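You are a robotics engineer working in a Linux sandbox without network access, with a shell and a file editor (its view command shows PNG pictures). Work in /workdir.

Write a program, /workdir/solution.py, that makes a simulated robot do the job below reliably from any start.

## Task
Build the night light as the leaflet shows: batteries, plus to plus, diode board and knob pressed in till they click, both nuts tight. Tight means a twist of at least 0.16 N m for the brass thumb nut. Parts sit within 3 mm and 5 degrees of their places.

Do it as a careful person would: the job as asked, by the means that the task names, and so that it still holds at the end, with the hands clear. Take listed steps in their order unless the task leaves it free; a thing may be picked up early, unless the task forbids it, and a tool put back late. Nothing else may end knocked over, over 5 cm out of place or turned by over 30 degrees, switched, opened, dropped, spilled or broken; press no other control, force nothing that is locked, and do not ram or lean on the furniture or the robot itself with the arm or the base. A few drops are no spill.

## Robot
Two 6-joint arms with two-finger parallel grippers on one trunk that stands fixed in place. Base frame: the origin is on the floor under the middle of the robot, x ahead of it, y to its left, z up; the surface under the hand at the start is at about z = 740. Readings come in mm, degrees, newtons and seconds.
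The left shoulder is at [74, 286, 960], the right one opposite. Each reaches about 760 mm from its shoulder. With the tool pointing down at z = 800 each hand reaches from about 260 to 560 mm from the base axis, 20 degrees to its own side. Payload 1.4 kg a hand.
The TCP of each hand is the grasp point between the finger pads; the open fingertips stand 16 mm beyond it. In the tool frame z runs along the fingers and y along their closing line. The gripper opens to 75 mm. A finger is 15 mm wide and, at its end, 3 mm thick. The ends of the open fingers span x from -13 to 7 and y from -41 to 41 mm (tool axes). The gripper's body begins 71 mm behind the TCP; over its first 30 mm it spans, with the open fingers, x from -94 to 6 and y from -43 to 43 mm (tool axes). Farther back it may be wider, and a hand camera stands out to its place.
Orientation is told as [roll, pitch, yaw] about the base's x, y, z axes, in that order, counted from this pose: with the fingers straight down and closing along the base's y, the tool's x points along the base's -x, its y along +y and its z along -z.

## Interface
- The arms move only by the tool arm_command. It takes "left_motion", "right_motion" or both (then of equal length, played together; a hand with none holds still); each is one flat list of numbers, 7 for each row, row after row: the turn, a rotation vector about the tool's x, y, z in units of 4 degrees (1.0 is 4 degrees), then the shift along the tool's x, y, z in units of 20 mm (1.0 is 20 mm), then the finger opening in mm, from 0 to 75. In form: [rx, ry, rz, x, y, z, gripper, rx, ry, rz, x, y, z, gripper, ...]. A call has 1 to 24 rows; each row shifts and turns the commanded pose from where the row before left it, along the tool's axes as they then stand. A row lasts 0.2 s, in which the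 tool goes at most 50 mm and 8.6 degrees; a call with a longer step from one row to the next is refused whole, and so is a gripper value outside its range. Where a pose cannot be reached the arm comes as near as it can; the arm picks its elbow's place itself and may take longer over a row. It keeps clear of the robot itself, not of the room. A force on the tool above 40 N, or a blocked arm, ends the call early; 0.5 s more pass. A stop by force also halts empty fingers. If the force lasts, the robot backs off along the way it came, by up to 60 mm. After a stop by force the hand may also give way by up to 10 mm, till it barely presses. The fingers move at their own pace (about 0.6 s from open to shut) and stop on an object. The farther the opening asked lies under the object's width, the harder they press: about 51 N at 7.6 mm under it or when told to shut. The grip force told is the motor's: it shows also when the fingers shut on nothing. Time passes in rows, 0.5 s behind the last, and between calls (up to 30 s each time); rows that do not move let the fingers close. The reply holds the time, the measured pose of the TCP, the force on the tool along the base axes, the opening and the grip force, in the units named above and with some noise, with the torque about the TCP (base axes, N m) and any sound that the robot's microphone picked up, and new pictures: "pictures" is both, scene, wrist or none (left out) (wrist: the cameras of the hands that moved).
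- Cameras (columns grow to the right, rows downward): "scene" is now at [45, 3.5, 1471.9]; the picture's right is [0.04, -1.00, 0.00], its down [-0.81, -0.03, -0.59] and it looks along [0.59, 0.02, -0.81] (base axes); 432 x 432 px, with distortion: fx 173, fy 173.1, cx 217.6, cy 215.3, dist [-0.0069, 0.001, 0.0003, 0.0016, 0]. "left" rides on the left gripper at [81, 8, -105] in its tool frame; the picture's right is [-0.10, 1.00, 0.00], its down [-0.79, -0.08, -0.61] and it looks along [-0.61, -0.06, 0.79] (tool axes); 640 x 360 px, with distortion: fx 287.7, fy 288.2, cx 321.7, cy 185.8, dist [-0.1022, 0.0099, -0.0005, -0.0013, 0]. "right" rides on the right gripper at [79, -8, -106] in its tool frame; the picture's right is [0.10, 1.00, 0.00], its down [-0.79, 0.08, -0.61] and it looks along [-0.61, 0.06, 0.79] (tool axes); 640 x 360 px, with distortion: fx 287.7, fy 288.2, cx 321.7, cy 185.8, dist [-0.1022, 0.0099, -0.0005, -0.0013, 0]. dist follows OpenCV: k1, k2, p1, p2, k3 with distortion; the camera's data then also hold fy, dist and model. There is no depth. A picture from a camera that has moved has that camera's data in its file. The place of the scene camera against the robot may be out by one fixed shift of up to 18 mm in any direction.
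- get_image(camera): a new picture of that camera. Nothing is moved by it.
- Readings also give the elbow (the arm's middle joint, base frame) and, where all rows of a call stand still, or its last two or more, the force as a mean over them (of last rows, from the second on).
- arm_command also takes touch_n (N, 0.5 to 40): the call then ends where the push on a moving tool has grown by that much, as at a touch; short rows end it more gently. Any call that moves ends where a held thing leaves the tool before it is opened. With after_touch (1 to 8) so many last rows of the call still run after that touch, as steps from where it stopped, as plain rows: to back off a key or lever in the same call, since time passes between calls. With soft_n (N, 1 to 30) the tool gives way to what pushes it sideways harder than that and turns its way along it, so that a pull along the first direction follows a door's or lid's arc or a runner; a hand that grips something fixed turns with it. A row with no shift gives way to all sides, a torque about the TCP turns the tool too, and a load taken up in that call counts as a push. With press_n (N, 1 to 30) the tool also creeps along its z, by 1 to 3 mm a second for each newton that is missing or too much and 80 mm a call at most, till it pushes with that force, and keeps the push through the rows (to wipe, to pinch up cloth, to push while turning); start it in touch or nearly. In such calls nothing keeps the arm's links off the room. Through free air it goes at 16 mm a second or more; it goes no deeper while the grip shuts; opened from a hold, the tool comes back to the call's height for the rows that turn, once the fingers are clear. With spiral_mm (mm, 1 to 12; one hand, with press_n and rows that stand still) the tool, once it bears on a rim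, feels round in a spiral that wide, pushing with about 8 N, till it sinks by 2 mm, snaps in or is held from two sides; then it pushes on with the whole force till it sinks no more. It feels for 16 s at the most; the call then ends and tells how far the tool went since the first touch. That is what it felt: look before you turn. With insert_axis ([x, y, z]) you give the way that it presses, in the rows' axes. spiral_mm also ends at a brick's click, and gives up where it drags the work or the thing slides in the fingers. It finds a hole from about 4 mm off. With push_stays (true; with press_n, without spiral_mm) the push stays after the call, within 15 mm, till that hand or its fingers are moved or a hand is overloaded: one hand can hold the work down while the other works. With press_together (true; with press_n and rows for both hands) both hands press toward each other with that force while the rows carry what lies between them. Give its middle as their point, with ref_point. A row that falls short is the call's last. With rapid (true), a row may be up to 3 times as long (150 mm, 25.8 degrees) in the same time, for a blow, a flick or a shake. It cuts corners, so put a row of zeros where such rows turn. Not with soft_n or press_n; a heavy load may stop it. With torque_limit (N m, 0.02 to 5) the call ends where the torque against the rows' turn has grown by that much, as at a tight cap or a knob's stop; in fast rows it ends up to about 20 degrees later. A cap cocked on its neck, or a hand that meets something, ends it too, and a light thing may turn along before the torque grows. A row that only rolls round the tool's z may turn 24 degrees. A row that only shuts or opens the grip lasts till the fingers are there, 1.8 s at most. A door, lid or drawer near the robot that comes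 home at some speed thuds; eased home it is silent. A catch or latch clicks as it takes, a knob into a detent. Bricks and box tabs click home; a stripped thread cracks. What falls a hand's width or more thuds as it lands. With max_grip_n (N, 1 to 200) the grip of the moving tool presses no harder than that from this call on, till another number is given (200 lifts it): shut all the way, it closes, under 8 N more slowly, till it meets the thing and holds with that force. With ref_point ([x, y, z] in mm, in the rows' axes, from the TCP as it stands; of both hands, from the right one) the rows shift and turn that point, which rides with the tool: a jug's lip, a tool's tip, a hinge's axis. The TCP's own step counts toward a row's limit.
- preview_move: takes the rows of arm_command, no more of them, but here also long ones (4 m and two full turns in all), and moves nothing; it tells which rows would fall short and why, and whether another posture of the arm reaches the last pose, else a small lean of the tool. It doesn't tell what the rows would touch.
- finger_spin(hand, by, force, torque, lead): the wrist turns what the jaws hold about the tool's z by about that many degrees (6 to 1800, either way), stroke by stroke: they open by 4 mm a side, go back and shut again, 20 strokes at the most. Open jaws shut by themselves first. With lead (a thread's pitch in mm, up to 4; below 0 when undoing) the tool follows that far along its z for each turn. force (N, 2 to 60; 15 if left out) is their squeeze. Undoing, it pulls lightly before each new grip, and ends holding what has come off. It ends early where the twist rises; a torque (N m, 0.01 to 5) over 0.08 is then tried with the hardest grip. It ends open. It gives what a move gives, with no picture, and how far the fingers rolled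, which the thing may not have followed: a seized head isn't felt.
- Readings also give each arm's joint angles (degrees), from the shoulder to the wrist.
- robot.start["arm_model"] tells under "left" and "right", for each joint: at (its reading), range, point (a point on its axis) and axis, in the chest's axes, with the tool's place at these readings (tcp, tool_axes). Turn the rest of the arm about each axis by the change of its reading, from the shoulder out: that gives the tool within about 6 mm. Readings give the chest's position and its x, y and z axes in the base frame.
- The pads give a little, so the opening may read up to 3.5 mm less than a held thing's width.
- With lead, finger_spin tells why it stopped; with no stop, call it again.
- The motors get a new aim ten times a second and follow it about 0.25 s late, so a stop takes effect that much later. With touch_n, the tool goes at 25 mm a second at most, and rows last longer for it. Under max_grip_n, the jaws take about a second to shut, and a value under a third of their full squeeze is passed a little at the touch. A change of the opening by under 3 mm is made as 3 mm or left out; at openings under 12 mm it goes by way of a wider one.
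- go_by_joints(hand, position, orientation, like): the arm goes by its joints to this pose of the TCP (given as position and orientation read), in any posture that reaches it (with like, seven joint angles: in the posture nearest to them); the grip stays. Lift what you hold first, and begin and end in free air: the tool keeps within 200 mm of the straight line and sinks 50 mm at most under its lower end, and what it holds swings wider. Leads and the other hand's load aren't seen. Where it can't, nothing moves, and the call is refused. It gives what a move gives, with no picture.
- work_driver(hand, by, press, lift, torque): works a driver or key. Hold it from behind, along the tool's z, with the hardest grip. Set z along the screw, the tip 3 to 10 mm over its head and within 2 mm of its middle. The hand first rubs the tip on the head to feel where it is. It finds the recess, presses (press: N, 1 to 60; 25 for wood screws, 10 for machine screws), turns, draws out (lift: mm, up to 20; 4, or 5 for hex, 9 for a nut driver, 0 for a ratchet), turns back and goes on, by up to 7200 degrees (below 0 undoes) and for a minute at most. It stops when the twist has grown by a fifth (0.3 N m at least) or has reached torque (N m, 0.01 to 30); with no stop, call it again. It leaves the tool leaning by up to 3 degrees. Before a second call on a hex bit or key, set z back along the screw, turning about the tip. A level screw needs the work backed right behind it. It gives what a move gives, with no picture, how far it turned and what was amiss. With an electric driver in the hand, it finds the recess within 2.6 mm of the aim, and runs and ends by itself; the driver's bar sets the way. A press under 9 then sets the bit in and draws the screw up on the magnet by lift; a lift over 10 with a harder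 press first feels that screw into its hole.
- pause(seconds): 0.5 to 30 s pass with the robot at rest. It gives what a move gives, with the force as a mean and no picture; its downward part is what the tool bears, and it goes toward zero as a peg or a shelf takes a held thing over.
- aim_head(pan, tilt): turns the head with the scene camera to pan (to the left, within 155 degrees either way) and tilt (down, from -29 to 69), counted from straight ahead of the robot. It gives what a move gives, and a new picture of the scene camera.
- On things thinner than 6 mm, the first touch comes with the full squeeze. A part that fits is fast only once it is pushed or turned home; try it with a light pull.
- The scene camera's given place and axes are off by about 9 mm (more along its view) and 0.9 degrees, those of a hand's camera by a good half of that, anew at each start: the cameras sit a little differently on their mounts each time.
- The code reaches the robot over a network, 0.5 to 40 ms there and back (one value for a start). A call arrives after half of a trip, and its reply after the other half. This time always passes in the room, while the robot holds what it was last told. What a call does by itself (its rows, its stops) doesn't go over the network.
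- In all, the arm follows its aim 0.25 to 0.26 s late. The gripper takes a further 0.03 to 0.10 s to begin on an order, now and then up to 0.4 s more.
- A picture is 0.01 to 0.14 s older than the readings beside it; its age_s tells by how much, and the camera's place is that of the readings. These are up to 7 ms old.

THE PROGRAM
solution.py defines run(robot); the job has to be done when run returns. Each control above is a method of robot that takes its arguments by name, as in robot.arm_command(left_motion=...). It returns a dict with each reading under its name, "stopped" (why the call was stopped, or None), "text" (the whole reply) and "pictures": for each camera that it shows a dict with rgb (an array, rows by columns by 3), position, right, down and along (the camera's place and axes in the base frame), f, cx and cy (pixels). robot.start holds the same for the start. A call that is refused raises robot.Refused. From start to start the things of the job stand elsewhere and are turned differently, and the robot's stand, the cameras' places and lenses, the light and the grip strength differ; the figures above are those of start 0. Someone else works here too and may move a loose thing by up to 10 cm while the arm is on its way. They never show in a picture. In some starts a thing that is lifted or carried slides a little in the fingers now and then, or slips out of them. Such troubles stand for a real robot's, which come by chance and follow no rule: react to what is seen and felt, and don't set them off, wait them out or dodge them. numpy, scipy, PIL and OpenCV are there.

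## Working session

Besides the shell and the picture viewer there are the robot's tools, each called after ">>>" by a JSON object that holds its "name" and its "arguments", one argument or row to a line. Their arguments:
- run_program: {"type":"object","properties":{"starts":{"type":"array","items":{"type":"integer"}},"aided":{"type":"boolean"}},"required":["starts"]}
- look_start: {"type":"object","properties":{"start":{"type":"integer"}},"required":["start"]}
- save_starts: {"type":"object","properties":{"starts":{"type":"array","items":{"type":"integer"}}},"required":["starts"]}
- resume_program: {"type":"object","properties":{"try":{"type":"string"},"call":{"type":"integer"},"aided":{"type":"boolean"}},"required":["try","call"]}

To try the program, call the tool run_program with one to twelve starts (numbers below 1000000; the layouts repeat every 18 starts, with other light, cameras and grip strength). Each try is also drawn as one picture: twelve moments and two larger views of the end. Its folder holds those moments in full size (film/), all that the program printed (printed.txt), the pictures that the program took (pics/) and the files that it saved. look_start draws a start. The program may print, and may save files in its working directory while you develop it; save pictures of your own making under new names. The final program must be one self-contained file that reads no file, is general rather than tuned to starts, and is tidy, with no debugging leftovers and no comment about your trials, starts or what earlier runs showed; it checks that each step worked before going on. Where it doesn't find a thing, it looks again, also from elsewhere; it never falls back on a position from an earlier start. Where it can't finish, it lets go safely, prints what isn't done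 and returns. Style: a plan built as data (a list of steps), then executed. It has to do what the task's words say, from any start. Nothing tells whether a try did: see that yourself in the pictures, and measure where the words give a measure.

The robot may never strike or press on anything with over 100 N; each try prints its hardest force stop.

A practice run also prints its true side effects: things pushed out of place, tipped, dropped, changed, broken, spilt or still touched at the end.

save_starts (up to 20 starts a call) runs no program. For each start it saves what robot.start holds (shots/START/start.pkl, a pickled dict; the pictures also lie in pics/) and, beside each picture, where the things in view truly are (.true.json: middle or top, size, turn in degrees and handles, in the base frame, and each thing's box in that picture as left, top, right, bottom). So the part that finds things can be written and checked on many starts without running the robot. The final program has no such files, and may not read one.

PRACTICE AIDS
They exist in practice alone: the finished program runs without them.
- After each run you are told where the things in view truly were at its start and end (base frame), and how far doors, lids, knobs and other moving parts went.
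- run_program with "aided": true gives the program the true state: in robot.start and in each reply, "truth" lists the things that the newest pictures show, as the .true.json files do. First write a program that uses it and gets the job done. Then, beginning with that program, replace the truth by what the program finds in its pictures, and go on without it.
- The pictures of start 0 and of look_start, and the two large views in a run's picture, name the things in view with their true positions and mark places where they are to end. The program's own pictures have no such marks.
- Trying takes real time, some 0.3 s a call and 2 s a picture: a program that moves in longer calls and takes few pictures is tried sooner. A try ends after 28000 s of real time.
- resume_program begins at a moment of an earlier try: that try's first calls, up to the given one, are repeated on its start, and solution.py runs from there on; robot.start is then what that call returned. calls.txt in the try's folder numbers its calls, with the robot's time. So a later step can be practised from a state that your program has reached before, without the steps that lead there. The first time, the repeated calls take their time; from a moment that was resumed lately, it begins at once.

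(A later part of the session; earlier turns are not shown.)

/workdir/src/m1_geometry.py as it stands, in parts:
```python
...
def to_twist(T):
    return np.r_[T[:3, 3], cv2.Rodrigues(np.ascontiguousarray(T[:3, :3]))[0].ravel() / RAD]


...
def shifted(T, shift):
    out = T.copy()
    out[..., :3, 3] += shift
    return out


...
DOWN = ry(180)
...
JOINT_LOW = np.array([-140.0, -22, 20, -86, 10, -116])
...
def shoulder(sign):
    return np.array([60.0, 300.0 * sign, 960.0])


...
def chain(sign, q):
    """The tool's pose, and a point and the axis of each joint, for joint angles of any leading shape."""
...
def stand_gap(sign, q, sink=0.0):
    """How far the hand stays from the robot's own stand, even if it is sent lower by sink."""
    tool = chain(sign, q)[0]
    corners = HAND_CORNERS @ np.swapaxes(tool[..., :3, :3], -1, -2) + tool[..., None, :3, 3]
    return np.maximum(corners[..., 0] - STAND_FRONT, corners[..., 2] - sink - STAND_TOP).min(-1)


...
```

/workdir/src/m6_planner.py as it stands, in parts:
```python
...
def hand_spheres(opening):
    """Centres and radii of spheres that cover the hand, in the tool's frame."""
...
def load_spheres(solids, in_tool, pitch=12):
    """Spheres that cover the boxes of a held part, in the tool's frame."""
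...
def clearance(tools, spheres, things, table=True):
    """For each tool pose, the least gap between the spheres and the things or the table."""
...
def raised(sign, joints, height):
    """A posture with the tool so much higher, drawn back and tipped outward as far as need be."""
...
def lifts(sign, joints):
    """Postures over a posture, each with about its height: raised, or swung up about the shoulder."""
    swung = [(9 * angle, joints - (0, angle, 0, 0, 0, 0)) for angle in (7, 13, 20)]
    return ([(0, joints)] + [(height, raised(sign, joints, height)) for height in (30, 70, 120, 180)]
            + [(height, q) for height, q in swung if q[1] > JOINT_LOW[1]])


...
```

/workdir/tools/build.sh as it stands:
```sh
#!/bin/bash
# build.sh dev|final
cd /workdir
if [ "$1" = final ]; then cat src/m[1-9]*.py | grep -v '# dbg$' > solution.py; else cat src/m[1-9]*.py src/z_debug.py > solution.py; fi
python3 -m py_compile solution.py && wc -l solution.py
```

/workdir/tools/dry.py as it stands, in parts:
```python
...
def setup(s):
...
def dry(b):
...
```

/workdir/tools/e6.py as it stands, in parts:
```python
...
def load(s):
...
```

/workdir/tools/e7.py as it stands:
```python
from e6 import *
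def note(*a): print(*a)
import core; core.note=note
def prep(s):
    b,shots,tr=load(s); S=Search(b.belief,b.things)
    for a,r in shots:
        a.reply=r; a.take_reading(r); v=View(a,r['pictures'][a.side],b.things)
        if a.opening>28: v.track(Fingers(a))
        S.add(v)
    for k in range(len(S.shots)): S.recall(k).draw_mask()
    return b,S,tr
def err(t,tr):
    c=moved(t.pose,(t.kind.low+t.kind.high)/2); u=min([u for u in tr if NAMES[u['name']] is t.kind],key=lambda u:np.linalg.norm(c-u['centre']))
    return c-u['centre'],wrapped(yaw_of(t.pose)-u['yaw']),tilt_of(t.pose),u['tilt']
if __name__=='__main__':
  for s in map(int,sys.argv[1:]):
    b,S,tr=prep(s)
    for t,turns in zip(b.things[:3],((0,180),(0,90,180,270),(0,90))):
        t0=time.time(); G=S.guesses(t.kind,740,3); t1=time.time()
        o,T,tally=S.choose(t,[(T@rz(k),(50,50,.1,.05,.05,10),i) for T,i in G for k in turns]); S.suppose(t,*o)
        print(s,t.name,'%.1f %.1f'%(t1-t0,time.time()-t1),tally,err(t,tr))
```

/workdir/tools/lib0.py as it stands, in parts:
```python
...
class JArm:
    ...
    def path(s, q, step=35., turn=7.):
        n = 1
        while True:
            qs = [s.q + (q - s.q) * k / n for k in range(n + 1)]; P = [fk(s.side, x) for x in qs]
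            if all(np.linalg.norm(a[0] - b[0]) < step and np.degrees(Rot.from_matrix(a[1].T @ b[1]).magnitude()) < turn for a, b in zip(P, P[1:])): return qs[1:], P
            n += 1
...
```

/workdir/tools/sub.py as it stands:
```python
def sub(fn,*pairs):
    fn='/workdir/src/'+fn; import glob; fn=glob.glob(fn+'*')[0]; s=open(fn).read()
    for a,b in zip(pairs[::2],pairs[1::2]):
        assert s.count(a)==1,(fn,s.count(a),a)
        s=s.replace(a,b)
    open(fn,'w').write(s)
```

```bash
cd /workdir && cat src/m8_job.py src/z_debug.py
```

```text
# --------------------------------------------------------------- the bench

ON_TABLE = np.array([1, 1, 0.03, 0.01, 0.01, 0.5])
# Where the left hand looks over the table from: x, y, yaw and opening. The right one mirrors it.
OUTLOOKS = [(230, 430, 25, 75), (400, 480, 90, 32), (400, 400, 10, 8), (460, 300, 90, 8),
            (460, 300, -90, 8), (380, 110, -90, 8), (380, 120, -15, 8), (230, 130, -20, 8)]


class Bench:
    """The robot, what it believes about the things on the table, and its basic skills."""

    def __init__(self, robot):
        self.robot, self.belief = robot, Belief()
        self.arms = [Arm(robot, self.belief, side) for side in ("left", "right")]
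        kinds = (BASE, *BOARDS, TOP, WALNUT_FRAME, WHITE_FRAME, *PANES, DIODE, BATTERY, BATTERY, NUT, NUT, KNOB)
        self.things = [Thing(self.belief, kind) for kind in kinds]
        self.base, self.wall, self.table = self.things[0], Thing(self.belief, wall_kind(0, np.zeros((0, 2)))), None
        self.obstacles = [*self.things, self.wall]
        self.fitted, self.homes, self.tried = set(), {}, {thing: [] for thing in self.things}

    def all_of(self, *kinds):
        return [thing for thing in self.things if thing.kind in kinds]

    def others(self, part):
        return [thing for thing in self.obstacles if thing is not part]

    def loose(self):
        """The things that still lie about."""
        return [thing for thing in self.things if thing.holder is None]

    # ---- looking

    def view(self, arm):
        if not arm.reply.get("pictures", {}).get(arm.side):
            arm.reply["pictures"] = self.robot.get_image(camera=arm.side)["pictures"]
        return View(arm, arm.reply["pictures"][arm.side], self.things)

    def search(self, wanted, outlooks):
        """Looks for things from some outlooks, each a free arm with a tool pose and an opening."""
        search = Search(self.belief, self.things)
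        for arm, T, opening in outlooks:
            if not arm.load and arm.room(T) > 0:
                self.travel(arm, T, grip=opening, picture=True)
                view = self.view(arm)
                if opening > 28:
                    view.track(Fingers(arm))
                    view.draw_mask()
                search.add(view)
        search.find_all(wanted, self.arms)

    def overviews(self, aside):
        """Outlooks over the whole table, or others near them."""
        return [(arm, at(x - 20 * aside, arm.sign * (y - 35 * aside), 950 - 10 * aside, arm.sign * (yaw + 20 * aside)) @ DOWN, opening)
                for arm in self.arms for x, y, yaw, opening in OUTLOOKS]

    def close_views(self, thing):
        """Outlooks on the place where a thing was last."""
        target, outlooks = np.r_[thing.position[:2], TABLE_Z], []
        for arm in sorted(self.arms, key=lambda arm: np.linalg.norm(target - shoulder(arm.sign))):
            poses = [] if arm.load or len(outlooks) > 2 else [self.gaze(arm, target, 290, turn) for turn in (-75, -25, 25, 75)]
            outlooks += [(arm, T, 8) for T in poses if T is not None]
        return outlooks

    def locate(self, wanted):
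        """Looks for those of the things that are not known: first where they were, then everywhere."""
        for aside in (None, 0, 1):
            missing = [thing for thing in wanted if not thing.known]
            if missing and aside is not None:
                self.search(missing, self.overviews(aside))
            elif len(missing) == 1 and missing[0].position.any():
                self.search(missing, self.close_views(missing[0]))

    def measure_table(self):
        """The table is taken to end where the things on it end; the leaflet stands behind them."""
        corners = np.concatenate([moved(thing.pose, thing.kind.corners) for thing in self.loose() if thing.known])[:, :2]
        self.table = self.table or (np.maximum(corners.min(0), (STAND_FRONT + 10, -np.inf)), corners.max(0))
        self.wall.kind = wall_kind(self.table[1][0], corners)
        self.wall.put(at(z=TABLE_Z), np.zeros(6))

    def look_at_part(self, arm, part):
        """Updates a part that is about to be taken. Where panes hide a small one, they guide the hand instead."""
        view, before = self.view(arm), part.position
        screens = [pane for pane in self.all_of(*PANES) if pane.known and part.kind.spins is not None
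                   and hidden(before[None] + 7 * UP, arm.camera[:3, 3], pane.pose, pane.kind.solids, 10).any()]
        for pane in screens:
            view.track(pane)
        if not view.track(part, None if screens else (8, 8, 2, 3, 3, 5)) and not screens:
            raise Trouble(f"the {part.name} is not where it was", part)
        if np.linalg.norm(before - part.position) > 15:
            raise Trouble(f"the {part.name} has been moved")

    def look_at_base(self, arm):
        """Updates the base, the parts on it and the part in the hand."""
        view = self.view(arm)
        if self.base is not arm.load and view.track(self.base, ON_TABLE * 8) is False:
            raise Trouble("the base is not where it was", self.base)
        for diode in self.all_of(DIODE):
            if diode.holder is self.base and diode.known:
                view.track(diode, least=0.7)
        if arm.load:
            self.look_at_load(arm, view)

    def look_at_load(self, arm, view, first=False):
        slip = (3, 0.3, 4, 0, 0, 0) if arm.load.kind.spins == 2 else (5, 0.5, 5, 2, 8, 2)
        seen = view.track(arm.load, slip, arm.pose @ pose(TIP), 0.5, not first)
        if not arm.holds() or seen is False and arm.load.kind not in PANES:
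            raise Trouble(f"the {arm.load.name} does not sit in the hand as it should")

    # ---- moving

    def travel(self, arm, goal, **options):
        """Goes to a tool pose through free air, with the other hand out of the way."""
        for other in self.arms:
            if other is not arm and not other.parked:
                self.park(other)
        if arm.room(goal) < 0:
            raise Trouble(f"the {arm.side} arm does not reach that far")
        arm.parked = False
        arm.anchor()
        arm.follow(route(arm, arm.joints_for(goal), self.obstacles), **options)

    def park(self, arm):
        arm.anchor()
        arm.follow(route(arm, arm.joints_for(at(270, arm.sign * 420, 950, arm.sign * 30) @ DOWN), self.obstacles))
        arm.parked = True

    def gaze(self, arm, target, distance, turn=0):
        """A tool pose from which the camera sees a point from about so far, or None."""
        outward = target - shoulder(arm.sign)
        heading = np.arctan2(outward[1], outward[0]) / RAD
        for lean, swing in itertools.product((0, 12, 24, 36), (0, 25, -25)):
            T = rz(heading) @ ry(-lean) @ rz(turn + swing) @ DOWN
            T = shifted(T, target - moved(T @ arm.eye, unit((0, -0.3, 1)) * distance))
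            if arm.room(T) > 5 and clearance(T, hand_spheres(75), self.obstacles)[0] > 20:
                return T
        return None

    def spots(self, part):
        """Poses in which a part could be laid down with room around it."""
        kind, others = part.kind, [thing for thing in self.others(part) if thing.holder is not part]
        low, high = self.table[0] + (0 if part is self.base else 12), self.table[1]
        spots = np.array([at(x, y, TABLE_Z - kind.low[2], yaw) for x in np.arange(low[0] + kind.high[1] + 1, 540, 25)
                          for y in range(-450, 451, 25) for yaw in range(0, 360, 60 if kind.spins == 2 else 30)])
        corners = kind.corners @ spots[:, :2, :3].transpose(0, 2, 1) + spots[:, None, :2, 3]
        spots = spots[((corners > low) & (corners < high)).all((1, 2))]
        spheres = load_spheres(kind.solids[:1] if part is self.base else kind.solids, np.eye(4), 25)
        spots = spots[clearance(spots, spheres, others, table=False) > 18]
        if part.kind in LAYERS:
            board = self.all_of(FRAME_BOARD)[0]
            rails = np.array([board.pose @ at(0, y, RAIL_TOP, yaw) for y in range(-90, 91, 10) for yaw in (0, 180)])
            spots = np.r_[spots, rails[clearance(rails, spheres, [t for t in others if t is not board], table=False) > 14]]
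        return spots

    # ---- taking and leaving

    def steer(self, arm, points, targets, joints, tolerance, tries=8):
        """Nudges the wrist till points of the tool lie over their targets, both given as functions. Counts the nudges."""
        for count in range(tries + 1):
            change, miss = arm.correction(points(), targets(), joints)
            if miss < tolerance or count == tries:
                note(f"    steer {count} miss {miss:.2f} {change}")  # dbg
                return count
            arm.nudge(change * (0, 0, 0, 1, 1, 1))

    def take(self, part, move):
        """Grips a part and lifts it."""
        arm, grasp = move.arm, move.grasp

        def above(distance):
            return part.pose @ approach([grasp], distance)[0]
        opening = min(grasp.width + 2 * move.gap, 75)
        self.tried[part].append(move)
        self.homes.setdefault(part, part.pose)
        self.travel(arm, above(45 if arm.room(above(45)) > 3 else 28), grip=max(opening, 45), picture=True)
        for distance in (18, 0):
            arm.way_out = part.pose[:3, :3] @ grasp.away
            self.look_at_part(arm, part)
            if distance == 0:
                tip = moved(grasp.tool, [TIP])
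                self.steer(arm, lambda: moved(arm.pose, [TIP]), lambda: moved(part.pose, tip + grasp.away * distance_to(arm, part, grasp)),
                           (3, 4), 0.35 * move.gap, 3)
            arm.glide(above(distance), step=6, grip=opening, picture=distance > 0)
        for _ in range(2):
            if abs(distance_to(arm, part, grasp)) > 1.2:
                arm.glide(above(0))
        note("    grasp err", to_twist(inverse(above(0)) @ arm.pose))  # dbg
        arm.shut(12 if abs(grasp.lean) > 4 and grasp.width < 6 else 200)
        arm.grasp = grasp
        if not arm.holds():
            raise Trouble(f"the fingers have not closed on the {part.name}", part)
        self.attach(arm, part, grasp)
        arm.glide(shifted(arm.pose, arm.way_out * 26), step=7, picture=True)
        arm.way_out = UP
        if grasp.lean:
            arm.shut(200)
        self.look_at_load(arm, self.view(arm), first=True)
        note("    in hand", to_twist(part.local @ grasp.square), arm.opening, arm.reply[arm.side + "_ft_force"])  # dbg

    def attach(self, arm, part, grasp):
        """The pads centre the part and square it up; along the pads it stays as it lay."""
        tip = pose(TIP)
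        slip = to_twist(inverse(arm.pose @ tip) @ part.pose @ grasp.tool @ tip)
        round_one = part.kind.spins == 2
        held = arm.pose @ tip @ from_twist(slip * (1, 0, 1, 0.3, 1, 0)) @ inverse(grasp.square @ tip)
        sigma = (0.8, 0.35, 0.6) + ((0.5, 0.5, 0.1) if round_one else (1.2 + abs(grasp.lean) / 3, 1.2, 0.7))
        part.put(held, sigma, arm, arm.pose @ tip)
        arm.load = part

    def tool_for(self, arm, goal, height=0.0):
        return shifted(goal, UP * height) @ inverse(arm.load.local)

    def let_go(self, arm, place, sigma, holder=None, gap=4.0):
        """Opens the fingers and draws back from a part that now stands at the given place."""
        part, grasp = arm.load, arm.grasp
        arm.play([arm.resting()] * 2)
        arm.set_grip(grasp.width + 2 * gap)
        arm.load = None
        part.put(place, sigma, holder)
        away = place[:3, :3] @ grasp.away
        arm.glide(shifted(arm.pose, away * 26), step=7, picture=True)

    def lay_down(self, arm, goal):
        """Sets the held part down on the table."""
        part = arm.load
        self.travel(arm, self.tool_for(arm, goal, 22), picture=True)
        self.look_at_load(arm, self.view(arm))
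        arm.glide(self.tool_for(arm, goal, 6), step=6)
        arm.glide(self.tool_for(arm, goal, -4), step=4, learn=False)
        place = at(*part.position[:2], goal[2, 3], yaw_of(part.pose))
        self.let_go(arm, place, ON_TABLE * 2 + (0, 0, 0.3, 0, 0, 0), gap=6)
        if not self.view(arm).track(part, ON_TABLE * 8):
            raise Trouble(f"the {part.name} does not lie where it was put", part)

    def put_aside(self, arm):
        """Lays the held part down nearby; a pane goes back into its holder."""
        part, grasp = arm.load, arm.grasp
        if part.kind in PANES:
            return self.lay_down(arm, self.homes[part])
        spots = self.spots(part)
        costs = reach_costs(arm, spots, [grasp], True)[:, 0] + np.linalg.norm(spots[:, :3, 3] - part.position, axis=1) / 100
        for n in costs.argsort():
            if np.isfinite(costs[n]) and crowding(spots[n], [grasp], True, 5, self.others(part))[0] < 1:
                return self.lay_down(arm, spots[n])
        raise Trouble(f"there is no room for the {part.name}")

    def free(self, arm):
        """After a mishap, gets a hand clear of what it touches and checks that it still has its load."""
        if arm.load and not arm.holds():
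            arm.load.forget()
            arm.load = None
        if not arm.load and not arm.grip:
            arm.set_grip(arm.opening + 8)
        if not arm.parked:
            arm.back_out()

    def planner(self, part):
        return Planner(self.arms, part, self.obstacles, self.tried[part])

    def carry(self, part, goals, lift=28):
        """Takes a part in a grip that serves one of the goals, by way of other spots if need be."""
        for _ in range(3):
            move = self.planner(part).plan(goals(), lift, lambda: self.spots(part))
            note(f"  {part.name}: {move.arm.side} cost {move.cost:.1f} final {move.final} gap {move.gap} tool {to_twist(move.grasp.tool @ DOWN)} goal {to_twist(move.goal)}")  # dbg
            self.take(part, move)
            if move.final:
                return move
            self.lay_down(move.arm, move.goal)
            self.tried[part].pop()
        raise Trouble(f"the {part.name} cannot be brought within reach")

    def offset(self, part, place):
        """How far a part is from its place on the base, in the base's axes."""
        local = inverse(self.base.pose) @ part.pose
        return local[:3, 3] - place[:3, 3]


def distance_to(arm, part, grasp):
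    """How far the fingertips still are from a grasp, along its way in."""
    return (moved(inverse(part.pose) @ arm.pose, TIP) - moved(grasp.tool, TIP)) @ grasp.away


# ---- development only
import pickle as _pickle, traceback as _tb, re as _re, sys as _sys
np.set_printoptions(precision=2, suppress=True, linewidth=200)
CALLS = [0]
_notes = open('notes.txt', 'w')
def note(*a): print(*a, file=_notes, flush=True)
_FULL = {'base': 'night light base', 'white frame': 'white acrylic frame', 'top plate': 'slotted top plate', 'knob': 'dimmer knob', 'battery': 'blue battery', 'nut': 'brass thumb nut', 'orange pane': 'orange acrylic pane', 'green pane': 'green acrylic pane', 'blue pane': 'blue acrylic pane'}
def truth(b, a, part):
    if not b.robot.truth: return ''
    if not a.reply.get('pictures'): a.play([a.command], picture=True)
    T = b.robot.truth
    c = [t for t in T if t['name'] == _FULL.get(part.name, part.name)]; B = b.robot.true_base
    if not c or B is None: return ''
    t = min(c, key=lambda t: np.linalg.norm(np.array(t['centre']) - part.position))
    return f"TRUE {moved(inverse(at(*B['centre'][:2], 743, B['yaw'])), t['centre'])} yaw {wrapped(t['yaw'] - B['yaw'])} tilt {t['tilt']} base {B['centre']} {B['yaw']}"
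def sounds(a): return [l for l in a.reply['text'].split('\n') if not _re.match(r'(left|right|time|chest|head)', l)]
def snapshot(b, name): pass
class Recorder:
    def __init__(s, robot):
        s._r, s.start, s.Refused, s.log, s.truth, s.n, s.first, s.true_base = robot, robot.start, robot.Refused, [], [], 0, 0, None
        s._note('start', {}, robot.start)
    def _note(s, name, kw, r):
        c = {k: v for k, v in r.items() if k != 'pictures'}
        c['pictures'] = {k: dict(p, rgb=cv2.imencode('.png', p['rgb'], [cv2.IMWRITE_PNG_COMPRESSION, 1])[1].tobytes()) for k, p in (r.get('pictures') or {}).items()}
        s.log.append((name, kw, c)); s.n = CALLS[0] = len(s.log) - 1
        if r.get('truth'):
            s.truth = r['truth']; s.true_base = ([t for t in s.truth if t['name'] == 'night light base'] or [s.true_base])[0]
    def __getattr__(s, name):
        def call(**kw):
            try: r = getattr(s._r, name)(**kw)
            except s.Refused as e:
                s.log.append((name, kw, str(e))); s.n += 1; raise
            s._note(name, kw, r); return r
        return call
import time as _time
_run = run
def run(robot):
    rec = Recorder(robot)
    try: _run(rec)
    except Exception: note(_tb.format_exc()); print('EXC', _tb.format_exc()[-300:])
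    finally: note('cpu', _time.process_time()); _pickle.dump(rec.log, open('log.pkl', 'wb'))
```

```bash
cd /workdir && cat src/m7_search.py; cat tools/dry.py; cat tools/core.py | head -80
```

```text
# --------------------------------------------------------------- searching

SEARCH_X, SEARCH_Y, CELL, TILE = np.arange(0, 900, 2.0), np.arange(-840, 840, 2.0), 2.0, 60
PANE_SLOTS = [at(x, y, 6) for x in (-66, 62) for y in (20, 95)]
BOARDS = [PANE_BOARD, FRAME_BOARD]
FLAT_KINDS = STAGES + BOARDS
MISTAKEN_TURNS = {**dict.fromkeys(STAGES, (0, 180)), PANE_BOARD: (0, 90, 180, 270), FRAME_BOARD: (0, 90)}


def edge_maps(view, height, colours, pool):
    """For each colour and each of 16 outward directions, how well the top view shows such an edge."""
    grid = np.stack(np.meshgrid(SEARCH_X, SEARCH_Y, [height], indexing="ij"), -1)[:, :, 0]
    eye, pixels = view.source.camera[:3, 3], view.pixels(grid)
    seen = (sample(view.free, pixels) > 0) & view.shows(pixels) & (np.linalg.norm(grid - eye, axis=2) < 1.7 * (eye[2] - height))
    top, maps = sample(view.smooth, pixels), []
    for colour in colours:
        slopes = [cv2.Sobel(top @ colour.astype(np.float32), cv2.CV_32F, dx, 1 - dx, scale=1 / 8) for dx in (0, 1)]
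        for angle in np.arange(16) * np.pi / 8:
            c, s = np.float32(np.cos(angle)), np.float32(np.sin(angle))
            fall = np.maximum(-c * slopes[0] - s * slopes[1] - abs(c * slopes[1] - s * slopes[0]), 0)
            fall = cv2.dilate(fall / (fall + 5) * seen, np.ones((2 * pool + 1,) * 2))
            maps.append(np.where(seen, fall, np.float32(0.25))[::pool, ::pool])
    return np.array(maps), seen[::pool, ::pool]


def sightings(view, kind, level):
    """Scores and poses at which a kind of thing, lying flat on a level, matches the picture."""
    size = np.linalg.norm(kind.high[:2])
    pool = 1 + (size > 80) + (size > 150)
    cell, height, eye = CELL * pool, level + min(kind.high[2] - kind.low[2], 16) / 2, view.source.camera[:3, 3]
    colours = np.unique(np.concatenate([kind.edges(np.array([x, 0, 300])) for x in (-300, 300)])[:, 9:], axis=0)
    maps, seen = edge_maps(view, height, colours, pool)
    pad = int(size / cell) + 12
    maps, found = np.pad(maps, ((0, 0), (pad, pad + TILE), (pad, pad + TILE)), constant_values=0.25), []
    near = cv2.dilate(seen.astype(np.uint8), np.ones((pad // 2,) * 2))
    for i, j in itertools.product(range(int(160 / cell), int(760 / cell), TILE), range(0, seen.shape[1], TILE)):
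        if not near[i:i + TILE, j:j + TILE].any():
            continue
        corner = np.array([SEARCH_X[0] + i * cell, SEARCH_Y[0] + j * cell])
        middle, yaws, scores = corner + TILE * cell / 2, range(0, 1 if kind.spins == 2 else 360, 4 if size > 40 else 10), []
        for yaw in yaws:
            T = at(*middle, level - kind.low[2], yaw)
            edges = kind.edges(moved(inverse(T), eye))
            edges = edges[np.linspace(0, len(edges) - 1, 70).astype(int)]
            points, outward = moved(T, edges[:, :3]), edges[:, 6:9] @ T[:3, :3].T
            points = eye + (points - eye) * ((height - eye[2]) / (points[:, 2:] - eye[2]))
            cells = ((points[:, :2] - middle) / cell).round().astype(int).clip(-pad, pad) + (pad + i, pad + j)
            layers = 16 * (edges[:, 9:] @ colours.T).argmax(1) + np.round(np.arctan2(outward[:, 1], outward[:, 0]) * 8 / np.pi) % 16
            scores.append(sum(maps[k, a:a + TILE, b:b + TILE] for k, (a, b) in zip(layers.astype(int), cells)) / len(edges))
        best, turns = np.max(scores, 0), np.argmax(scores, 0)
        for a, b in np.argwhere((best == cv2.dilate(best, np.ones((11, 11)))) & (best > 0.36)):
            found.append((best[a, b], at(*(corner + cell * np.array([a, b])), level - kind.low[2], yaws[turns[a, b]])))
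    return [(score, T) for score, T in found if kind.spins != 2 or brassy(view, T) == (kind is NUT)]


def brassy(view, T):
    """Whether a round part at T has the colour of brass."""
    colours = sample(view.smooth, view.pixels(moved(T, flat_edges(circle(6.5), 9, DARK)[None, :, :3])))
    return np.median(colours @ (0.4, 0, -1)) > 10


def underside(kind):
    """Points of a kind of thing on which it may rest."""
    if kind.spins == 2:
        points = circle(kind.high[0])[0]
    else:
        spans = [[np.linspace(a, b, int((b - a) / 3) + 2) for a, b in zip(low[:2], high[:2])]
                 for low, high in kind.solids if low[2] == kind.low[2]]
        points = np.array([p for span in spans for p in itertools.product(*span)])
    return np.c_[points * (1, 0.1 if kind.spins == 0 else 1), np.full(len(points), kind.low[2])]


def heights(points, things):
    """The height of the table, or of the things on it, under points."""
    out = np.full(len(points), TABLE_Z)
    for thing in things:
        if thing.known:
            local = moved(inverse(thing.pose), points)[:, None, :2]
            solids = thing.kind.solids
            inside = ((local > solids[:, 0, :2]) & (local < solids[:, 1, :2])).all(2)
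            out = np.maximum(out, np.where(inside, solids[:, 1, 2] + thing.position[2], 0).max(1))
    return out


def rests(kind, T, supports):
    """The poses in which a thing may have come to rest at about T, each with its errors."""
    middle, points = (kind.low + kind.high) / 2, underside(kind)
    centre = moved(T, middle)
    flat = at(*centre[:2], heights(centre[None], [] if kind in FLAT_KINDS else supports)[0] - kind.low[2], yaw_of(T))
    if kind in FLAT_KINDS:
        return [(flat, (5, 5, 0.1, 0.05, 0.05, 3))]
    floor, planes, found = heights(moved(flat, points), supports), [], []
    if kind not in LAYERS:
        planes, found = [np.array([0, 0, flat[2, 3] + kind.low[2]])], [(flat, (4, 4, 0.3, 0.2, 0.2, 3))]
    for lean in ((0, 0), (3, 0), (-3, 0), (0, 3), (0, -3)):
        plane = linprog((*lean, 1), -np.c_[points[:, :2], np.ones(len(points))], -floor,
                        bounds=[(-0.8, 0.8), (0, 0) if kind.spins == 0 else (-0.8, 0.8), (None, None)]).x
        if all(abs((plane - other) * (1, 1, 0.03)).max() > 0.05 for other in planes):
            planes.append(plane)
    for slope_x, slope_y, height in planes:
        rest = flat @ ry(-np.arctan(slope_x) / RAD) @ rx(np.arctan(slope_y) / RAD)
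        rest[:3, 3] = np.r_[centre[:2] - rest[:2, :3] @ middle, height - kind.low[2]]
        loose = min(0.2 + tilt_of(rest) / 8, 1)
        found.append((rest, (4, 4, 0.3 + 1.5 * loose, 0.2 + 4 * loose, 0.2 + 4 * loose, 3)))
    return found


class Search:
    """Finds things in a series of pictures."""

    def __init__(self, belief, things):
        self.belief, self.things, self.shots, self.matches = belief, things, [], {}

    def add(self, view):
        self.shots.append((view, view.source.reply, view.source.lag))

    def find_all(self, wanted, arms):
        """Looks for several things, and leaves the arms' models at their present readings."""
        lags = [arm.lag for arm in arms]
        for thing in wanted:
            thing.forget()
        for thing in wanted:
            self.find(thing)
        for arm, lag in zip(arms, lags):
            arm.take_reading(arm.reply)
            arm.lag = lag

    def recall(self, index):
        """Puts the arm's model back to where a picture was taken."""
        view, reply, lag = self.shots[index]
        view.source.take_reading(reply)
        view.source.lag = lag
        return view

    def guesses(self, kind):
        """The best matches, grouped by their places, each with the picture that it comes from."""
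        level = TABLE_Z + (0 if kind in FLAT_KINDS else 11 if kind in LAYERS else 4)
        for index in range(len(self.shots)):
            if (kind, index) not in self.matches:
                self.matches[kind, index] = [(score, T, index) for score, T in sightings(self.recall(index), kind, level)]
        matches = [match for index in range(len(self.shots)) for match in self.matches[kind, index]]
        known = [thing for thing in self.things if thing.known and thing.holder is None]
        boards = [thing for thing in known if thing.kind in BOARDS]
        taken = [thing for thing in known if kind in FLAT_KINDS or thing not in boards and thing.kind not in PANES]
        rear, groups = max([board.position[0] + 220 for board in boards], default=np.inf), []
        for match in sorted(matches, key=lambda match: -match[0])[:300]:
            place = match[1][:3, 3]
            near = [group for group in groups if np.linalg.norm(group[0][1][:3, 3] - place) < 8 + np.linalg.norm(kind.high[:2]) / 8]
            if near:
                near[0].append(match)
            elif place[0] < rear and heights(place[None], taken)[0] == TABLE_Z:
                groups.append([match])
        return sorted(groups, key=lambda group: -group[0][0] - 0.2 * sum(max(match[0] - 0.5, 0) for match in group))

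    def suppose(self, thing, T, sigma, first=None, sighted=None):
        """Puts a thing at T, or where it was sighted in one picture, and follows it through the pictures.

        Gives the number of edge samples that match, and the number of those that do not.
        """
        thing.put(T, sigma)
        if first is not None:
            view = self.recall(first)
            thing.loosen((40, 40, 0, 0, 0, 8) if thing.kind in FLAT_KINDS else (20, 20, 3, 6, 6, 8))
            relative = inverse(view.source.camera) @ sighted
            sight = np.r_[inverse(relative)[:3, 3] / 6, np.zeros(6)]
            near = 2 + np.linalg.norm(thing.kind.high[:2]) / 50
            doubt = np.diag(np.r_[near, near, near, 90, 90, 4, 99, 99, 99] ** 2) + np.outer(sight, sight)
            view.accept(thing, Fit(relative, view.source.lens.copy(), np.linalg.inv(doubt), np.zeros(9), 0, 0, 0))
        tally, shown = np.zeros(2), [self.recall(index).prominence(thing) for index in range(len(self.shots))]
        for count, index in enumerate(sorted(np.flatnonzero(shown), key=lambda index: (index != first, -shown[index]))):
            view = self.recall(index)
            found = view.fit(thing)
            if found and found.surprise < 5 and found.share > 0.5:
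                view.accept(thing, found)
                tally += found.count, found.count / found.share - found.count
            elif found:
                tally[1] += found.count / max(found.share, 0.1)
            if count > 1 and tally[1] > 2 * tally[0]:
                break
        return tally

    def weigh(self, thing, options):
        """For each option of suppose: the tally, the option and the pose that it leads to."""
        outcomes = []
        for option in options:
            with self.belief.supposing():
                outcomes.append((self.suppose(thing, *option), option, thing.pose))
            note(f"      try {to_twist(option[0])} -> {to_twist(outcomes[-1][2])} {outcomes[-1][0]}")  # dbg
        return outcomes

    def candidates(self, thing):
        """Outcomes for ever more of the places where a thing may be."""
        kind, boards = thing.kind, [other for other in self.things if other.kind in BOARDS]
        if kind in PANES:
            taken = [other.position for other in self.things if other.known and other.kind in PANES]
            places = [boards[0].pose @ slot for slot in PANE_SLOTS if boards[0].known]
            yield self.weigh(thing, [(T, (2, 3, 0.5, 1, 1, 1.5)) for T in places if all(np.linalg.norm(T[:3, 3] - p) > 20 for p in taken)])
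            return
        groups, turns = self.guesses(kind), MISTAKEN_TURNS.get(kind, (0,))
        for place, rank in sorted(itertools.product(range(5), range(3)), key=lambda pair: pair[0] + 1.5 * pair[1]):
            for _, T, index in groups[place][rank:rank + 1] if place < len(groups) else []:
                sighted = self.weigh(thing, [(*rest, index, T @ rz(turn)) for turn in turns for rest in rests(kind, T @ rz(turn), boards)[:2]])
                tally, _, T = max(sighted, key=merit)
                if tally[0] > tally[1]:
                    rested = self.weigh(thing, [rest for turn in turns for rest in rests(kind, T @ rz(turn), boards)])
                    uneven = np.ptp(heights(moved(T, underside(kind) * 1.3), boards)) > 0
                    yield rested + [(tally * (0.95, 1), *rest) for tally, *rest in sighted if uneven]

    def find(self, thing):
        """Looks for a thing in all pictures; it is known afterwards if it is there."""
        best = np.zeros(2), None, None
        for outcomes in self.candidates(thing):
            best = max([best, *outcomes], key=merit)
            if best[0][0] > 3.5 * best[0][1] + 60:
                break
        if best[0][0] > 1.8 * best[0][1] + 15:
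            self.suppose(thing, *best[1])
        note(f"  found {thing.name} {thing.known} {to_twist(thing.pose)} {best[0]}")  # dbg
        self.tally = best[0]  # dbg


def merit(outcome):
    return outcome[0] @ (1, -1)
# planner-only dry run: parts are teleported
from e7 import *
import core
def setup(s):
    b,shots,tr=load(s); last={}
    for t in tr:
        x=[x for x in b.all_of(NAMES[t['name']]) if not x.known]
        if not x: continue
        x=x[0]; T=truth_pose(t); tl=t.get('tilt',0) if x.kind is not BATTERY else 0
        x.put(T,np.ones(6)); last[x]=tl
    boards=b.all_of(*BOARDS)
    for x,tl in last.items():
        if tl>3:
            T=min(rests(x.kind,x.pose,boards),key=lambda r:abs(tilt_of(r[0])-tl))[0]; x.put(T,np.ones(6))
    b.measure_table(); return b
def teleport(b,part,goals,lift):
    out=''
    for _ in range(3):
        m=b.planner(part).plan(goals(),lift,lambda:b.spots(part)); a=m.arm; g=m.grasp
        out+=f' {a.side[0]}{m.cost:.0f}'+('' if m.final else '>')
        T=part.pose@approach([g],45)[0]; T=T if a.room(T)>3 else part.pose@approach([g],28)[0]
        try:
            a.motors=a.joints_for(at(270,a.sign*420,950,a.sign*30)@DOWN); a.opening=a.grip=max(45,g.width+2*m.gap); out+="."; route(a,a.joints_for(T),b.obstacles); out=out[:-1]; T=part.pose@approach([g],26)[0]
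            a.motors=a.motors_for(a.joints_for(T)); a.opening=a.grip=g.width; part.put(a.pose@inverse(g.square),np.ones(6),a); a.load=part
            route(a,a.joints_for(shifted(m.goal,UP*lift)@g.square),b.obstacles)
        except Trouble as e: out+='[ROUTE]'
        a.load=None; part.put(m.goal,np.ones(6))
        if m.final: return out,m
def dry(b):
    line=''; steps=list(PLAN)
    while steps:
        st=steps[0]; part=st.part(b)
        try:
            if st.kind not in PANES[1:]:
                S=choose_station(b,steps)
                if S is not None: line+=f' | BASE({S[0,3]:.0f},{S[1,3]:.0f},{yaw_of(S):.0f})'+teleport(b,b.base,lambda:S[None],28)[0]
            o,m=teleport(b,part,lambda:b.base.pose@st.seat.places,st.seat.drop+18); line+=' | '+part.name[:3]+o
            if part.kind is NUT: line+=f'/{Spindle(b,m.arm,part,st.seat).span:.0f}'
        except Trouble as e: line+=f' | {part.name} FAIL {e}'; part.put(b.base.pose@st.seat.places[0],np.ones(6))
        part.put(part.pose,np.ones(6),b.base)
        if part.kind in LAYERS: b.base.kind=STAGES[LAYERS.index(part.kind)+1]; part.known=False
        steps.pop(0)
    return line
if __name__=='__main__':
  for s in map(int,sys.argv[1:]):
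    f=open(f'/workdir/fits/dry{s}.txt','w'); core.note=lambda *a:print(*a,file=f,flush=True)
    t0=time.time(); b=setup(s); print(s,dry(b),'%.0fs'%(time.time()-t0),flush=True)
import glob,pickle,sys,time,json
sys.path.insert(0,'/workdir/tools')
for _f in sorted(glob.glob('/workdir/src/m[0-9]*.py')): exec(compile(open(_f).read(),_f,'exec'))
CALLS=[0]
def note(*a): pass
np.set_printoptions(precision=2,suppress=True,linewidth=200)
def save(fn,rgb): cv2.imwrite(fn,np.ascontiguousarray(rgb[...,::-1]))
def grid(ims,cols):
    h=max(i.shape[0] for i in ims); w=max(i.shape[1] for i in ims); M=np.zeros(((len(ims)+cols-1)//cols*h,cols*w,3),np.uint8)
    for k,i in enumerate(ims): M[(k//cols)*h:(k//cols)*h+i.shape[0],(k%cols)*w:(k%cols)*w+i.shape[1]]=i
    return M
def overlay(v,things,s=2,crop=None,size=None):
    o=cv2.resize(v.rgb,None,fx=s,fy=s,interpolation=cv2.INTER_CUBIC); U=[]
    for t in things:
        rel=inverse(v.source.camera)@t.pose; e=v.visible_edges(t,rel)
        if len(e)==0: continue
        px,n=v.outline(e,rel,0); tg,st=v.snap(px,n,e[:,9:],2); ok=(st>1.5)&(abs(((tg-px)*n).sum(1))<.8); U.append(px)
        for u,k in zip(px,ok): cv2.circle(o,(int((u[0]+.5)*s),int((u[1]+.5)*s)),1 if s>1.6 else 0,(0,255,0) if k else (255,0,0),-1)
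    if size and U:
        c=(np.concatenate(U).min(0)+np.concatenate(U).max(0))/2*s; x0=int(np.clip(c[0]-size[0]/2,0,o.shape[1]-size[0])); y0=int(np.clip(c[1]-size[1]/2,0,o.shape[0]-size[1])); o=o[y0:y0+size[1],x0:x0+size[0]]
    if crop: o=o[int(crop[1]*s):int(crop[3]*s),int(crop[0]*s):int(crop[2]*s)]
    return np.ascontiguousarray(o)
KINDS={'night light base':BASE,'walnut frame':WALNUT_FRAME,'white acrylic frame':WHITE_FRAME,'slotted top plate':TOP,'diode board':DIODE,'dimmer knob':KNOB,'blue battery':BATTERY,'brass thumb nut':NUT,'orange acrylic pane':ORANGE_PANE,'green acrylic pane':GREEN_PANE,'blue acrylic pane':BLUE_PANE}
def truth_pose(t):
    c=t['centre']; n=t['name']
    if n=='night light base': return at(c[0],c[1],743,t['yaw'])
    return at(c[0],c[1],c[2]-(0 if n=='blue battery' else t['size'][2]/2),t['yaw'])
class EndOfLog(BaseException): pass
class Replay:
    class Refused(Exception): pass
    def __init__(s,d,stop=None):
        s.log=pickle.load(open(d+'/log.pkl','rb')); s.n=0; s.stop=stop; s.start=s.get(0)
    def get(s,i):
        r=s.log[i][2]
        if isinstance(r,str): raise s.Refused(r)
        return dict(r,pictures={k:dict(p,rgb=cv2.imdecode(np.frombuffer(p['rgb'],np.uint8),1)) for k,p in r['pictures'].items()})
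    def __getattr__(s,name):
        def call(**kw):
            s.n+=1
            if s.n>=len(s.log) or (s.stop and s.n>s.stop): raise EndOfLog()
            if s.log[s.n][0]!=name: print('DIVERGED',s.n,name,s.log[s.n][0]); raise EndOfLog()
            return s.get(s.n)
        return call
def replay_to(d,stop,hook=None):
    """run the run's own solution.py against its log up to a call; returns its globals and the locals of its frames"""
    d=glob.glob('/workdir/runs/'+d+'*')[0]; G={'__name__':'sol'}; src=open(d+'/solution.py').read().split('# ---- development only')[0]; exec(compile(src,'sol','exec'),G)
    if hook: hook(G)
    R=Replay(d,stop); import io,contextlib; loc={}
    try:
        with contextlib.redirect_stdout(io.StringIO()): G['run'](R)
    except EndOfLog:
        tb=sys.exc_info()[2]
        while tb:
            for k,v in tb.tb_frame.f_locals.items(): loc.setdefault(k,v)
            tb=tb.tb_next
    return G,loc,R
def free_fit(v,thing,sig=(3,3,3,2,2,2)):
    """pose in camera, from this picture alone"""
    B=v.source.belief; P=B.P.copy(); thing.belief.P[thing.slot,thing.slot]+=np.diag(np.array(sig,float)**2); f=v.fit(thing); B.P[:]=P; return f
class Cam:
    def __init__(s,d): s.lens=d['lens']; s.camera=inverse(d['rel'])
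def mkview(d):
    v=View(Cam(d),d['im'],[]); v.free=np.unpackbits(d['free']).reshape(360,640); return v
def rect(v,T,z,xr,yr,s):
    X,Y=np.meshgrid(np.arange(xr[0],xr[1],1/s),np.arange(yr[1],yr[0],-1/s)); P=moved(T,np.stack([X,Y,X*0+z],-1)); px=v.pixels(P)
    o=sample(v.rgb,px,cv2.INTER_CUBIC).astype(np.float32); o[sample(v.free,px)==0]=np.nan; return o
def ticks(o,xr,yr,s,d=10):
    o=np.ascontiguousarray(o)
    for x in range(int(xr[0]),int(xr[1]),d): p=int((x-xr[0])*s); cv2.line(o,(p,0),(p,6),(255,0,0)); cv2.putText(o,str(x),(p-10,16),0,.35,(255,255,0))
    for y in range(int(yr[0]),int(yr[1]),d): p=int((yr[1]-y)*s); cv2.line(o,(0,p),(6,p),(255,0,0)); cv2.putText(o,str(y),(8,p+4),0,.35,(255,255,0))
    return o
```

```bash
cd /workdir && tools/build.sh dev && python3 tools/dry.py 14; grep -v "^      try" fits/dry14.txt | tail -30
```

```text
2341 solution.py
14  | BASE(395,150,-120) l0 | bat l6 | bat l6 | dio l4 | wal l1 | whi l1[ROUTE] | top l1 | nut r0/220 | nut r9> l0/220 | kno l2 | ora l2 | gre r2 | blu r2 41s
    station blue pane now 2.1 best 2.1
    station green pane now 2.1 best 0.9
    station orange pane now 2.1 best 0.9
    station knob now 2.1 best 2.1
    station nut now 8.4 best 2.0
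    station nut now 0.5 best 0.5
    station top plate now 1.4 best 1.4
  station 221 [ 394.67  150.    743.      0.      0.   -120.  ] [21.47 21.47]
    station blue pane now 2.1 best 2.1
    station green pane now 2.1 best 0.9
    station orange pane now 2.1 best 0.9
    station knob now 2.1 best 2.1
    station nut now 8.4 best 2.0
    station nut now 0.5 best 0.5
  station 221 [ 394.67  150.    743.      0.      0.   -120.  ] [19.7 19.7]
    station blue pane now 2.1 best 2.1
    station green pane now 2.1 best 0.9
    station orange pane now 2.1 best 0.9
    station knob now 2.1 best 2.1
    station nut now 8.4 best 2.0
  station 221 [ 394.67  150.    743.      0.      0.   -120.  ] [18.84 18.84]
    station blue pane now 2.1 best 2.1
    station green pane now 2.1 best 0.9
    station orange pane now 2.1 best 0.9
    station knob now 2.1 best 2.1
  station 221 [ 394.67  150.    743.      0.      0.   -120.  ] [10.04 10.04]
    station blue pane now 2.1 best 2.1
    station green pane now 2.1 best 0.9
    station orange pane now 2.1 best 0.9
  station 221 [ 394.67  150.    743.      0.      0.   -120.  ] [7.53 7.53]
```

```bash
cd /workdir && cat > tools/h5.py <<'E'
from dry import *
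import dry as D
orig=route
def dbg_route(arm,goal,things):
    try: return orig(arm,goal,things)
    except Trouble:
        print('FAIL load',arm.load and arm.load.name,'start',arm.joints,'goal',goal)
        spheres = hand_spheres(max(arm.opening, arm.grip)); ls=load_spheres(arm.load.kind.solids, arm.load.local) if arm.load else np.zeros((0,4))
        th=[t for t in things if arm.load not in (t,t.holder)]
        for nm,e in (('start',arm.joints),('goal',goal)):
            print(nm,to_twist(arm.chain(e)[0]@DOWN))
            for h,q in lifts(arm.sign,e):
                T=arm.chain(q)[0]
                print('  ',h,q,[(t.name,round(clearance(T,np.r_[spheres,ls],[t],False)[0],1)) for t in th if clearance(T,np.r_[spheres,ls],[t],False)[0]<25], stand_gap(arm.sign,q,8).round())
        for t in th: print(t.name,to_twist(t.pose))
        raise
D.route=dbg_route
b=setup(14); print(dry(b))
E
python3 tools/h5.py
```

```text
    station blue pane now 8.0 best 2.1
    station green pane now inf best 0.9
    station orange pane now 2.1 best 0.9
    station knob now 2.1 best 2.1
    station nut now 8.4 best 2.0
    station nut now 7.5 best 0.5
    station top plate now 4.6 best 1.4
    station white frame now 1.4 best 1.4
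    station walnut frame now 1.4 best 1.4
    station diode board now 3.6 best 1.3
    station battery now 7.7 best 5.2
    station battery now 0.7 best 0.7
  station 207 [ 394.67  150.    743.      0.      0.   -120.  ] [48.64 44.64]
    station blue pane now 2.1 best 2.1
    station green pane now 2.1 best 0.9
    station orange pane now 2.1 best 0.9
    station knob now 2.1 best 2.1
    station nut now 8.4 best 2.0
    station nut now 0.5 best 0.5
    station top plate now 1.4 best 1.4
    station white frame now 1.4 best 1.4
    station walnut frame now 1.4 best 1.4
    station diode board now 3.6 best 1.3
    station battery now 5.2 best 5.2
  station 207 [ 394.67  150.    743.      0.      0.   -120.  ] [34.56 34.56]
    station blue pane now 2.1 best 2.1
    station green pane now 2.1 best 0.9
    station orange pane now 2.1 best 0.9
    station knob now 2.1 best 2.1
    station nut now 8.4 best 2.0
    station nut now 0.5 best 0.5
    station top plate now 1.4 best 1.4
    station white frame now 1.4 best 1.4
    station walnut frame now 1.4 best 1.4
    station diode board now 3.6 best 1.3
  station 221 [ 394.67  150.    743.      0.      0.   -120.  ] [29.01 29.01]
    station blue pane now 2.1 best 2.1
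    station green pane now 2.1 best 0.9
    station orange pane now 2.1 best 0.9
    station knob now 2.1 best 2.1
    station nut now 8.4 best 2.0
    station nut now 0.5 best 0.5
    station top plate now 1.4 best 1.4
    station white frame now 1.4 best 1.4
    station walnut frame now 1.4 best 1.4
  station 221 [ 394.67  150.    743.      0.      0.   -120.  ] [25.02 25.02]
    station blue pane now 2.1 best 2.1
    station green pane now 2.1 best 0.9
    station orange pane now 2.1 best 0.9
    station knob now 2.1 best 2.1
    station nut now 8.4 best 2.0
    station nut now 0.5 best 0.5
    station top plate now 1.4 best 1.4
    station white frame now 1.4 best 1.4
  station 221 [ 394.67  150.    743.      0.      0.   -120.  ] [23.25 23.25]
FAIL load white frame start [-25.06  56.08  64.07  60.37  90.23  66.94] goal [ 22.78  28.72 104.35  47.44  89.79 -97.22]
start [498.78 459.49 800.29   0.01   0.02  92.  ]
   0 [-25.06  56.08  64.07  60.37  90.23  66.94] [] 273.0
   30 [-25.06  54.02  60.94  65.56  90.23  66.94] [] 273.0
   70 [-25.06  52.44  54.69  73.39  90.23  66.94] [] 273.0
   120 [-25.22  46.28  54.27  77.48  90.01  66.78] [] 264.0
   180 [-25.58  36.62  57.04  79.4   89.53  66.46] [] 245.0
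   63 [-25.06  49.08  64.07  60.37  90.23  66.94] [] 283.0
   117 [-25.06  43.08  64.07  60.37  90.23  66.94] [] 287.0
   180 [-25.06  36.08  64.07  60.37  90.23  66.94] [] 285.0
goal [ 421.42  196.33  831.3    -0.     -0.   -120.  ]
   0 [ 22.78  28.72 104.35  47.44  89.79 -97.22] [('base', np.float64(18.0))] 157.0
   30 [ 22.78  25.83 101.17  53.51  89.79 -97.22] [] 157.0
   70 [ 22.78  22.98  95.7   61.82  89.79 -97.22] [] 157.0
   120 [ 22.78  21.14  86.74  72.62  89.79 -97.22] [] 157.0
   180 [ 23.38  13.05  84.05  78.45  90.41 -96.64] [] 164.0
   63 [ 22.78  21.72 104.35  47.44  89.79 -97.22] [] 165.0
   117 [ 22.78  15.72 104.35  47.44  89.79 -97.22] [] 168.0
   180 [ 22.78   8.72 104.35  47.44  89.79 -97.22] [] 168.0
base [ 394.67  150.    743.      0.      0.   -120.  ]
pane board [ 403. -145.  740.    0.    0.  -90.]
frame board [400. 502. 740.   0.   0. -90.]
top plate [400. 502. 756.   0.   0. -90.]
walnut frame [ 394.67  150.    757.55    0.      0.   -120.  ]
orange pane [423.  -79.  745.5   0.    0.  -90. ]
green pane [ 498. -207.  746.    0.    0.  -90.]
blue pane [498. -79. 746.   0.   0. -90.]
diode board [ 374.67  115.36  757.55    0.      0.   -120.  ]
battery [ 435.63  197.94  768.2     0.      0.   -120.  ]
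battery [ 415.71  209.44  768.2     0.      0.   -120.  ]
nut [ 322. -302.  740.    0.    0.   10.]
nut [ 390. -171.  746.    0.    0.  -73.]
knob [ 388.  -103.   745.5    0.     0.   -17. ]
leaflet [  0.   0. 740.   0.   0.   0.]
    station blue pane now 2.1 best 2.1
    station green pane now 2.1 best 0.9
    station orange pane now 2.1 best 0.9
    station knob now 2.1 best 2.1
    station nut now 8.4 best 2.0
    station nut now 0.5 best 0.5
    station top plate now 1.4 best 1.4
  station 221 [ 394.67  150.    743.      0.      0.   -120.  ] [21.47 21.47]
    station blue pane now 2.1 best 2.1
    station green pane now 2.1 best 0.9
    station orange pane now 2.1 best 0.9
    station knob now 2.1 best 2.1
    station nut now 8.4 best 2.0
    station nut now 0.5 best 0.5
  station 221 [ 394.67  150.    743.      0.      0.   -120.  ] [19.7 19.7]
    station blue pane now 2.1 best 2.1
    station green pane now 2.1 best 0.9
    station orange pane now 2.1 best 0.9
    station knob now 2.1 best 2.1
    station nut now 8.4 best 2.0
  station 221 [ 394.67  150.    743.      0.      0.   -120.  ] [18.84 18.84]
    station blue pane now 2.1 best 2.1
    station green pane now 2.1 best 0.9
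    station orange pane now 2.1 best 0.9
    station knob now 2.1 best 2.1
  station 221 [ 394.67  150.    743.      0.      0.   -120.  ] [10.04 10.04]
    station blue pane now 2.1 best 2.1
    station green pane now 2.1 best 0.9
    station orange pane now 2.1 best 0.9
  station 221 [ 394.67  150.    743.      0.      0.   -120.  ] [7.53 7.53]
 | BASE(395,150,-120) l0 | bat l6 | bat l6 | dio l4 | wal l1 | whi l1[ROUTE] | top l1 | nut r0/220 | nut r9> l0/220 | kno l2 | ora l2 | gre r2 | blu r2
```

```bash
cd /workdir && cat > /tmp/p6.py <<'E'
import sys; sys.path.insert(0,'tools')
from sub import sub
sub('m6','''def raised(sign, joints, height):
    """A posture with the tool so much higher, drawn back and tipped outward as far as need be."""''','''def raised(sign, joints, height, back=0):
    """A posture with the tool so much higher and farther back; it is drawn back more and tipped outward if need be."""''',
'T = shifted(tool, (0, 0, height) - outward * 8 * effort)','T = shifted(tool, (0, 0, height) - outward * (back + 8 * effort))',
'''    """Postures over a posture, each with about its height: raised, or swung up about the shoulder."""
    swung = [(9 * angle, joints - (0, angle, 0, 0, 0, 0)) for angle in (7, 13, 20)]
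    return ([(0, joints)] + [(height, raised(sign, joints, height)) for height in (30, 70, 120, 180)]
            + [(height, q) for height, q in swung if q[1] > JOINT_LOW[1]])''','''    """Postures over a posture, each with about its distance: raised, drawn back, or swung up about the shoulder."""
    ways = ((30, 0), (70, 0), (120, 0), (180, 0), (120, 70), (160, 130))
    swung = [(9 * angle, joints - (0, angle, 0, 0, 0, 0)) for angle in (7, 13, 20)]
    return ([(0, joints)] + [(sum(way), raised(sign, joints, *way)) for way in ways]
            + [(height, q) for height, q in swung if q[1] > JOINT_LOW[1]])''')
E
python3 /tmp/p6.py && python3 tools/dry.py 14 && tools/build.sh dev
```

```text
14  | BASE(395,150,-120) l0 | bat l6 | bat l6 | dio l4 | wal l1 | whi l1 | top l1 | nut r0/220 | nut r9> l0/220 | kno l2 | ora l2 | gre r2 | blu r2 41s
2342 solution.py
```

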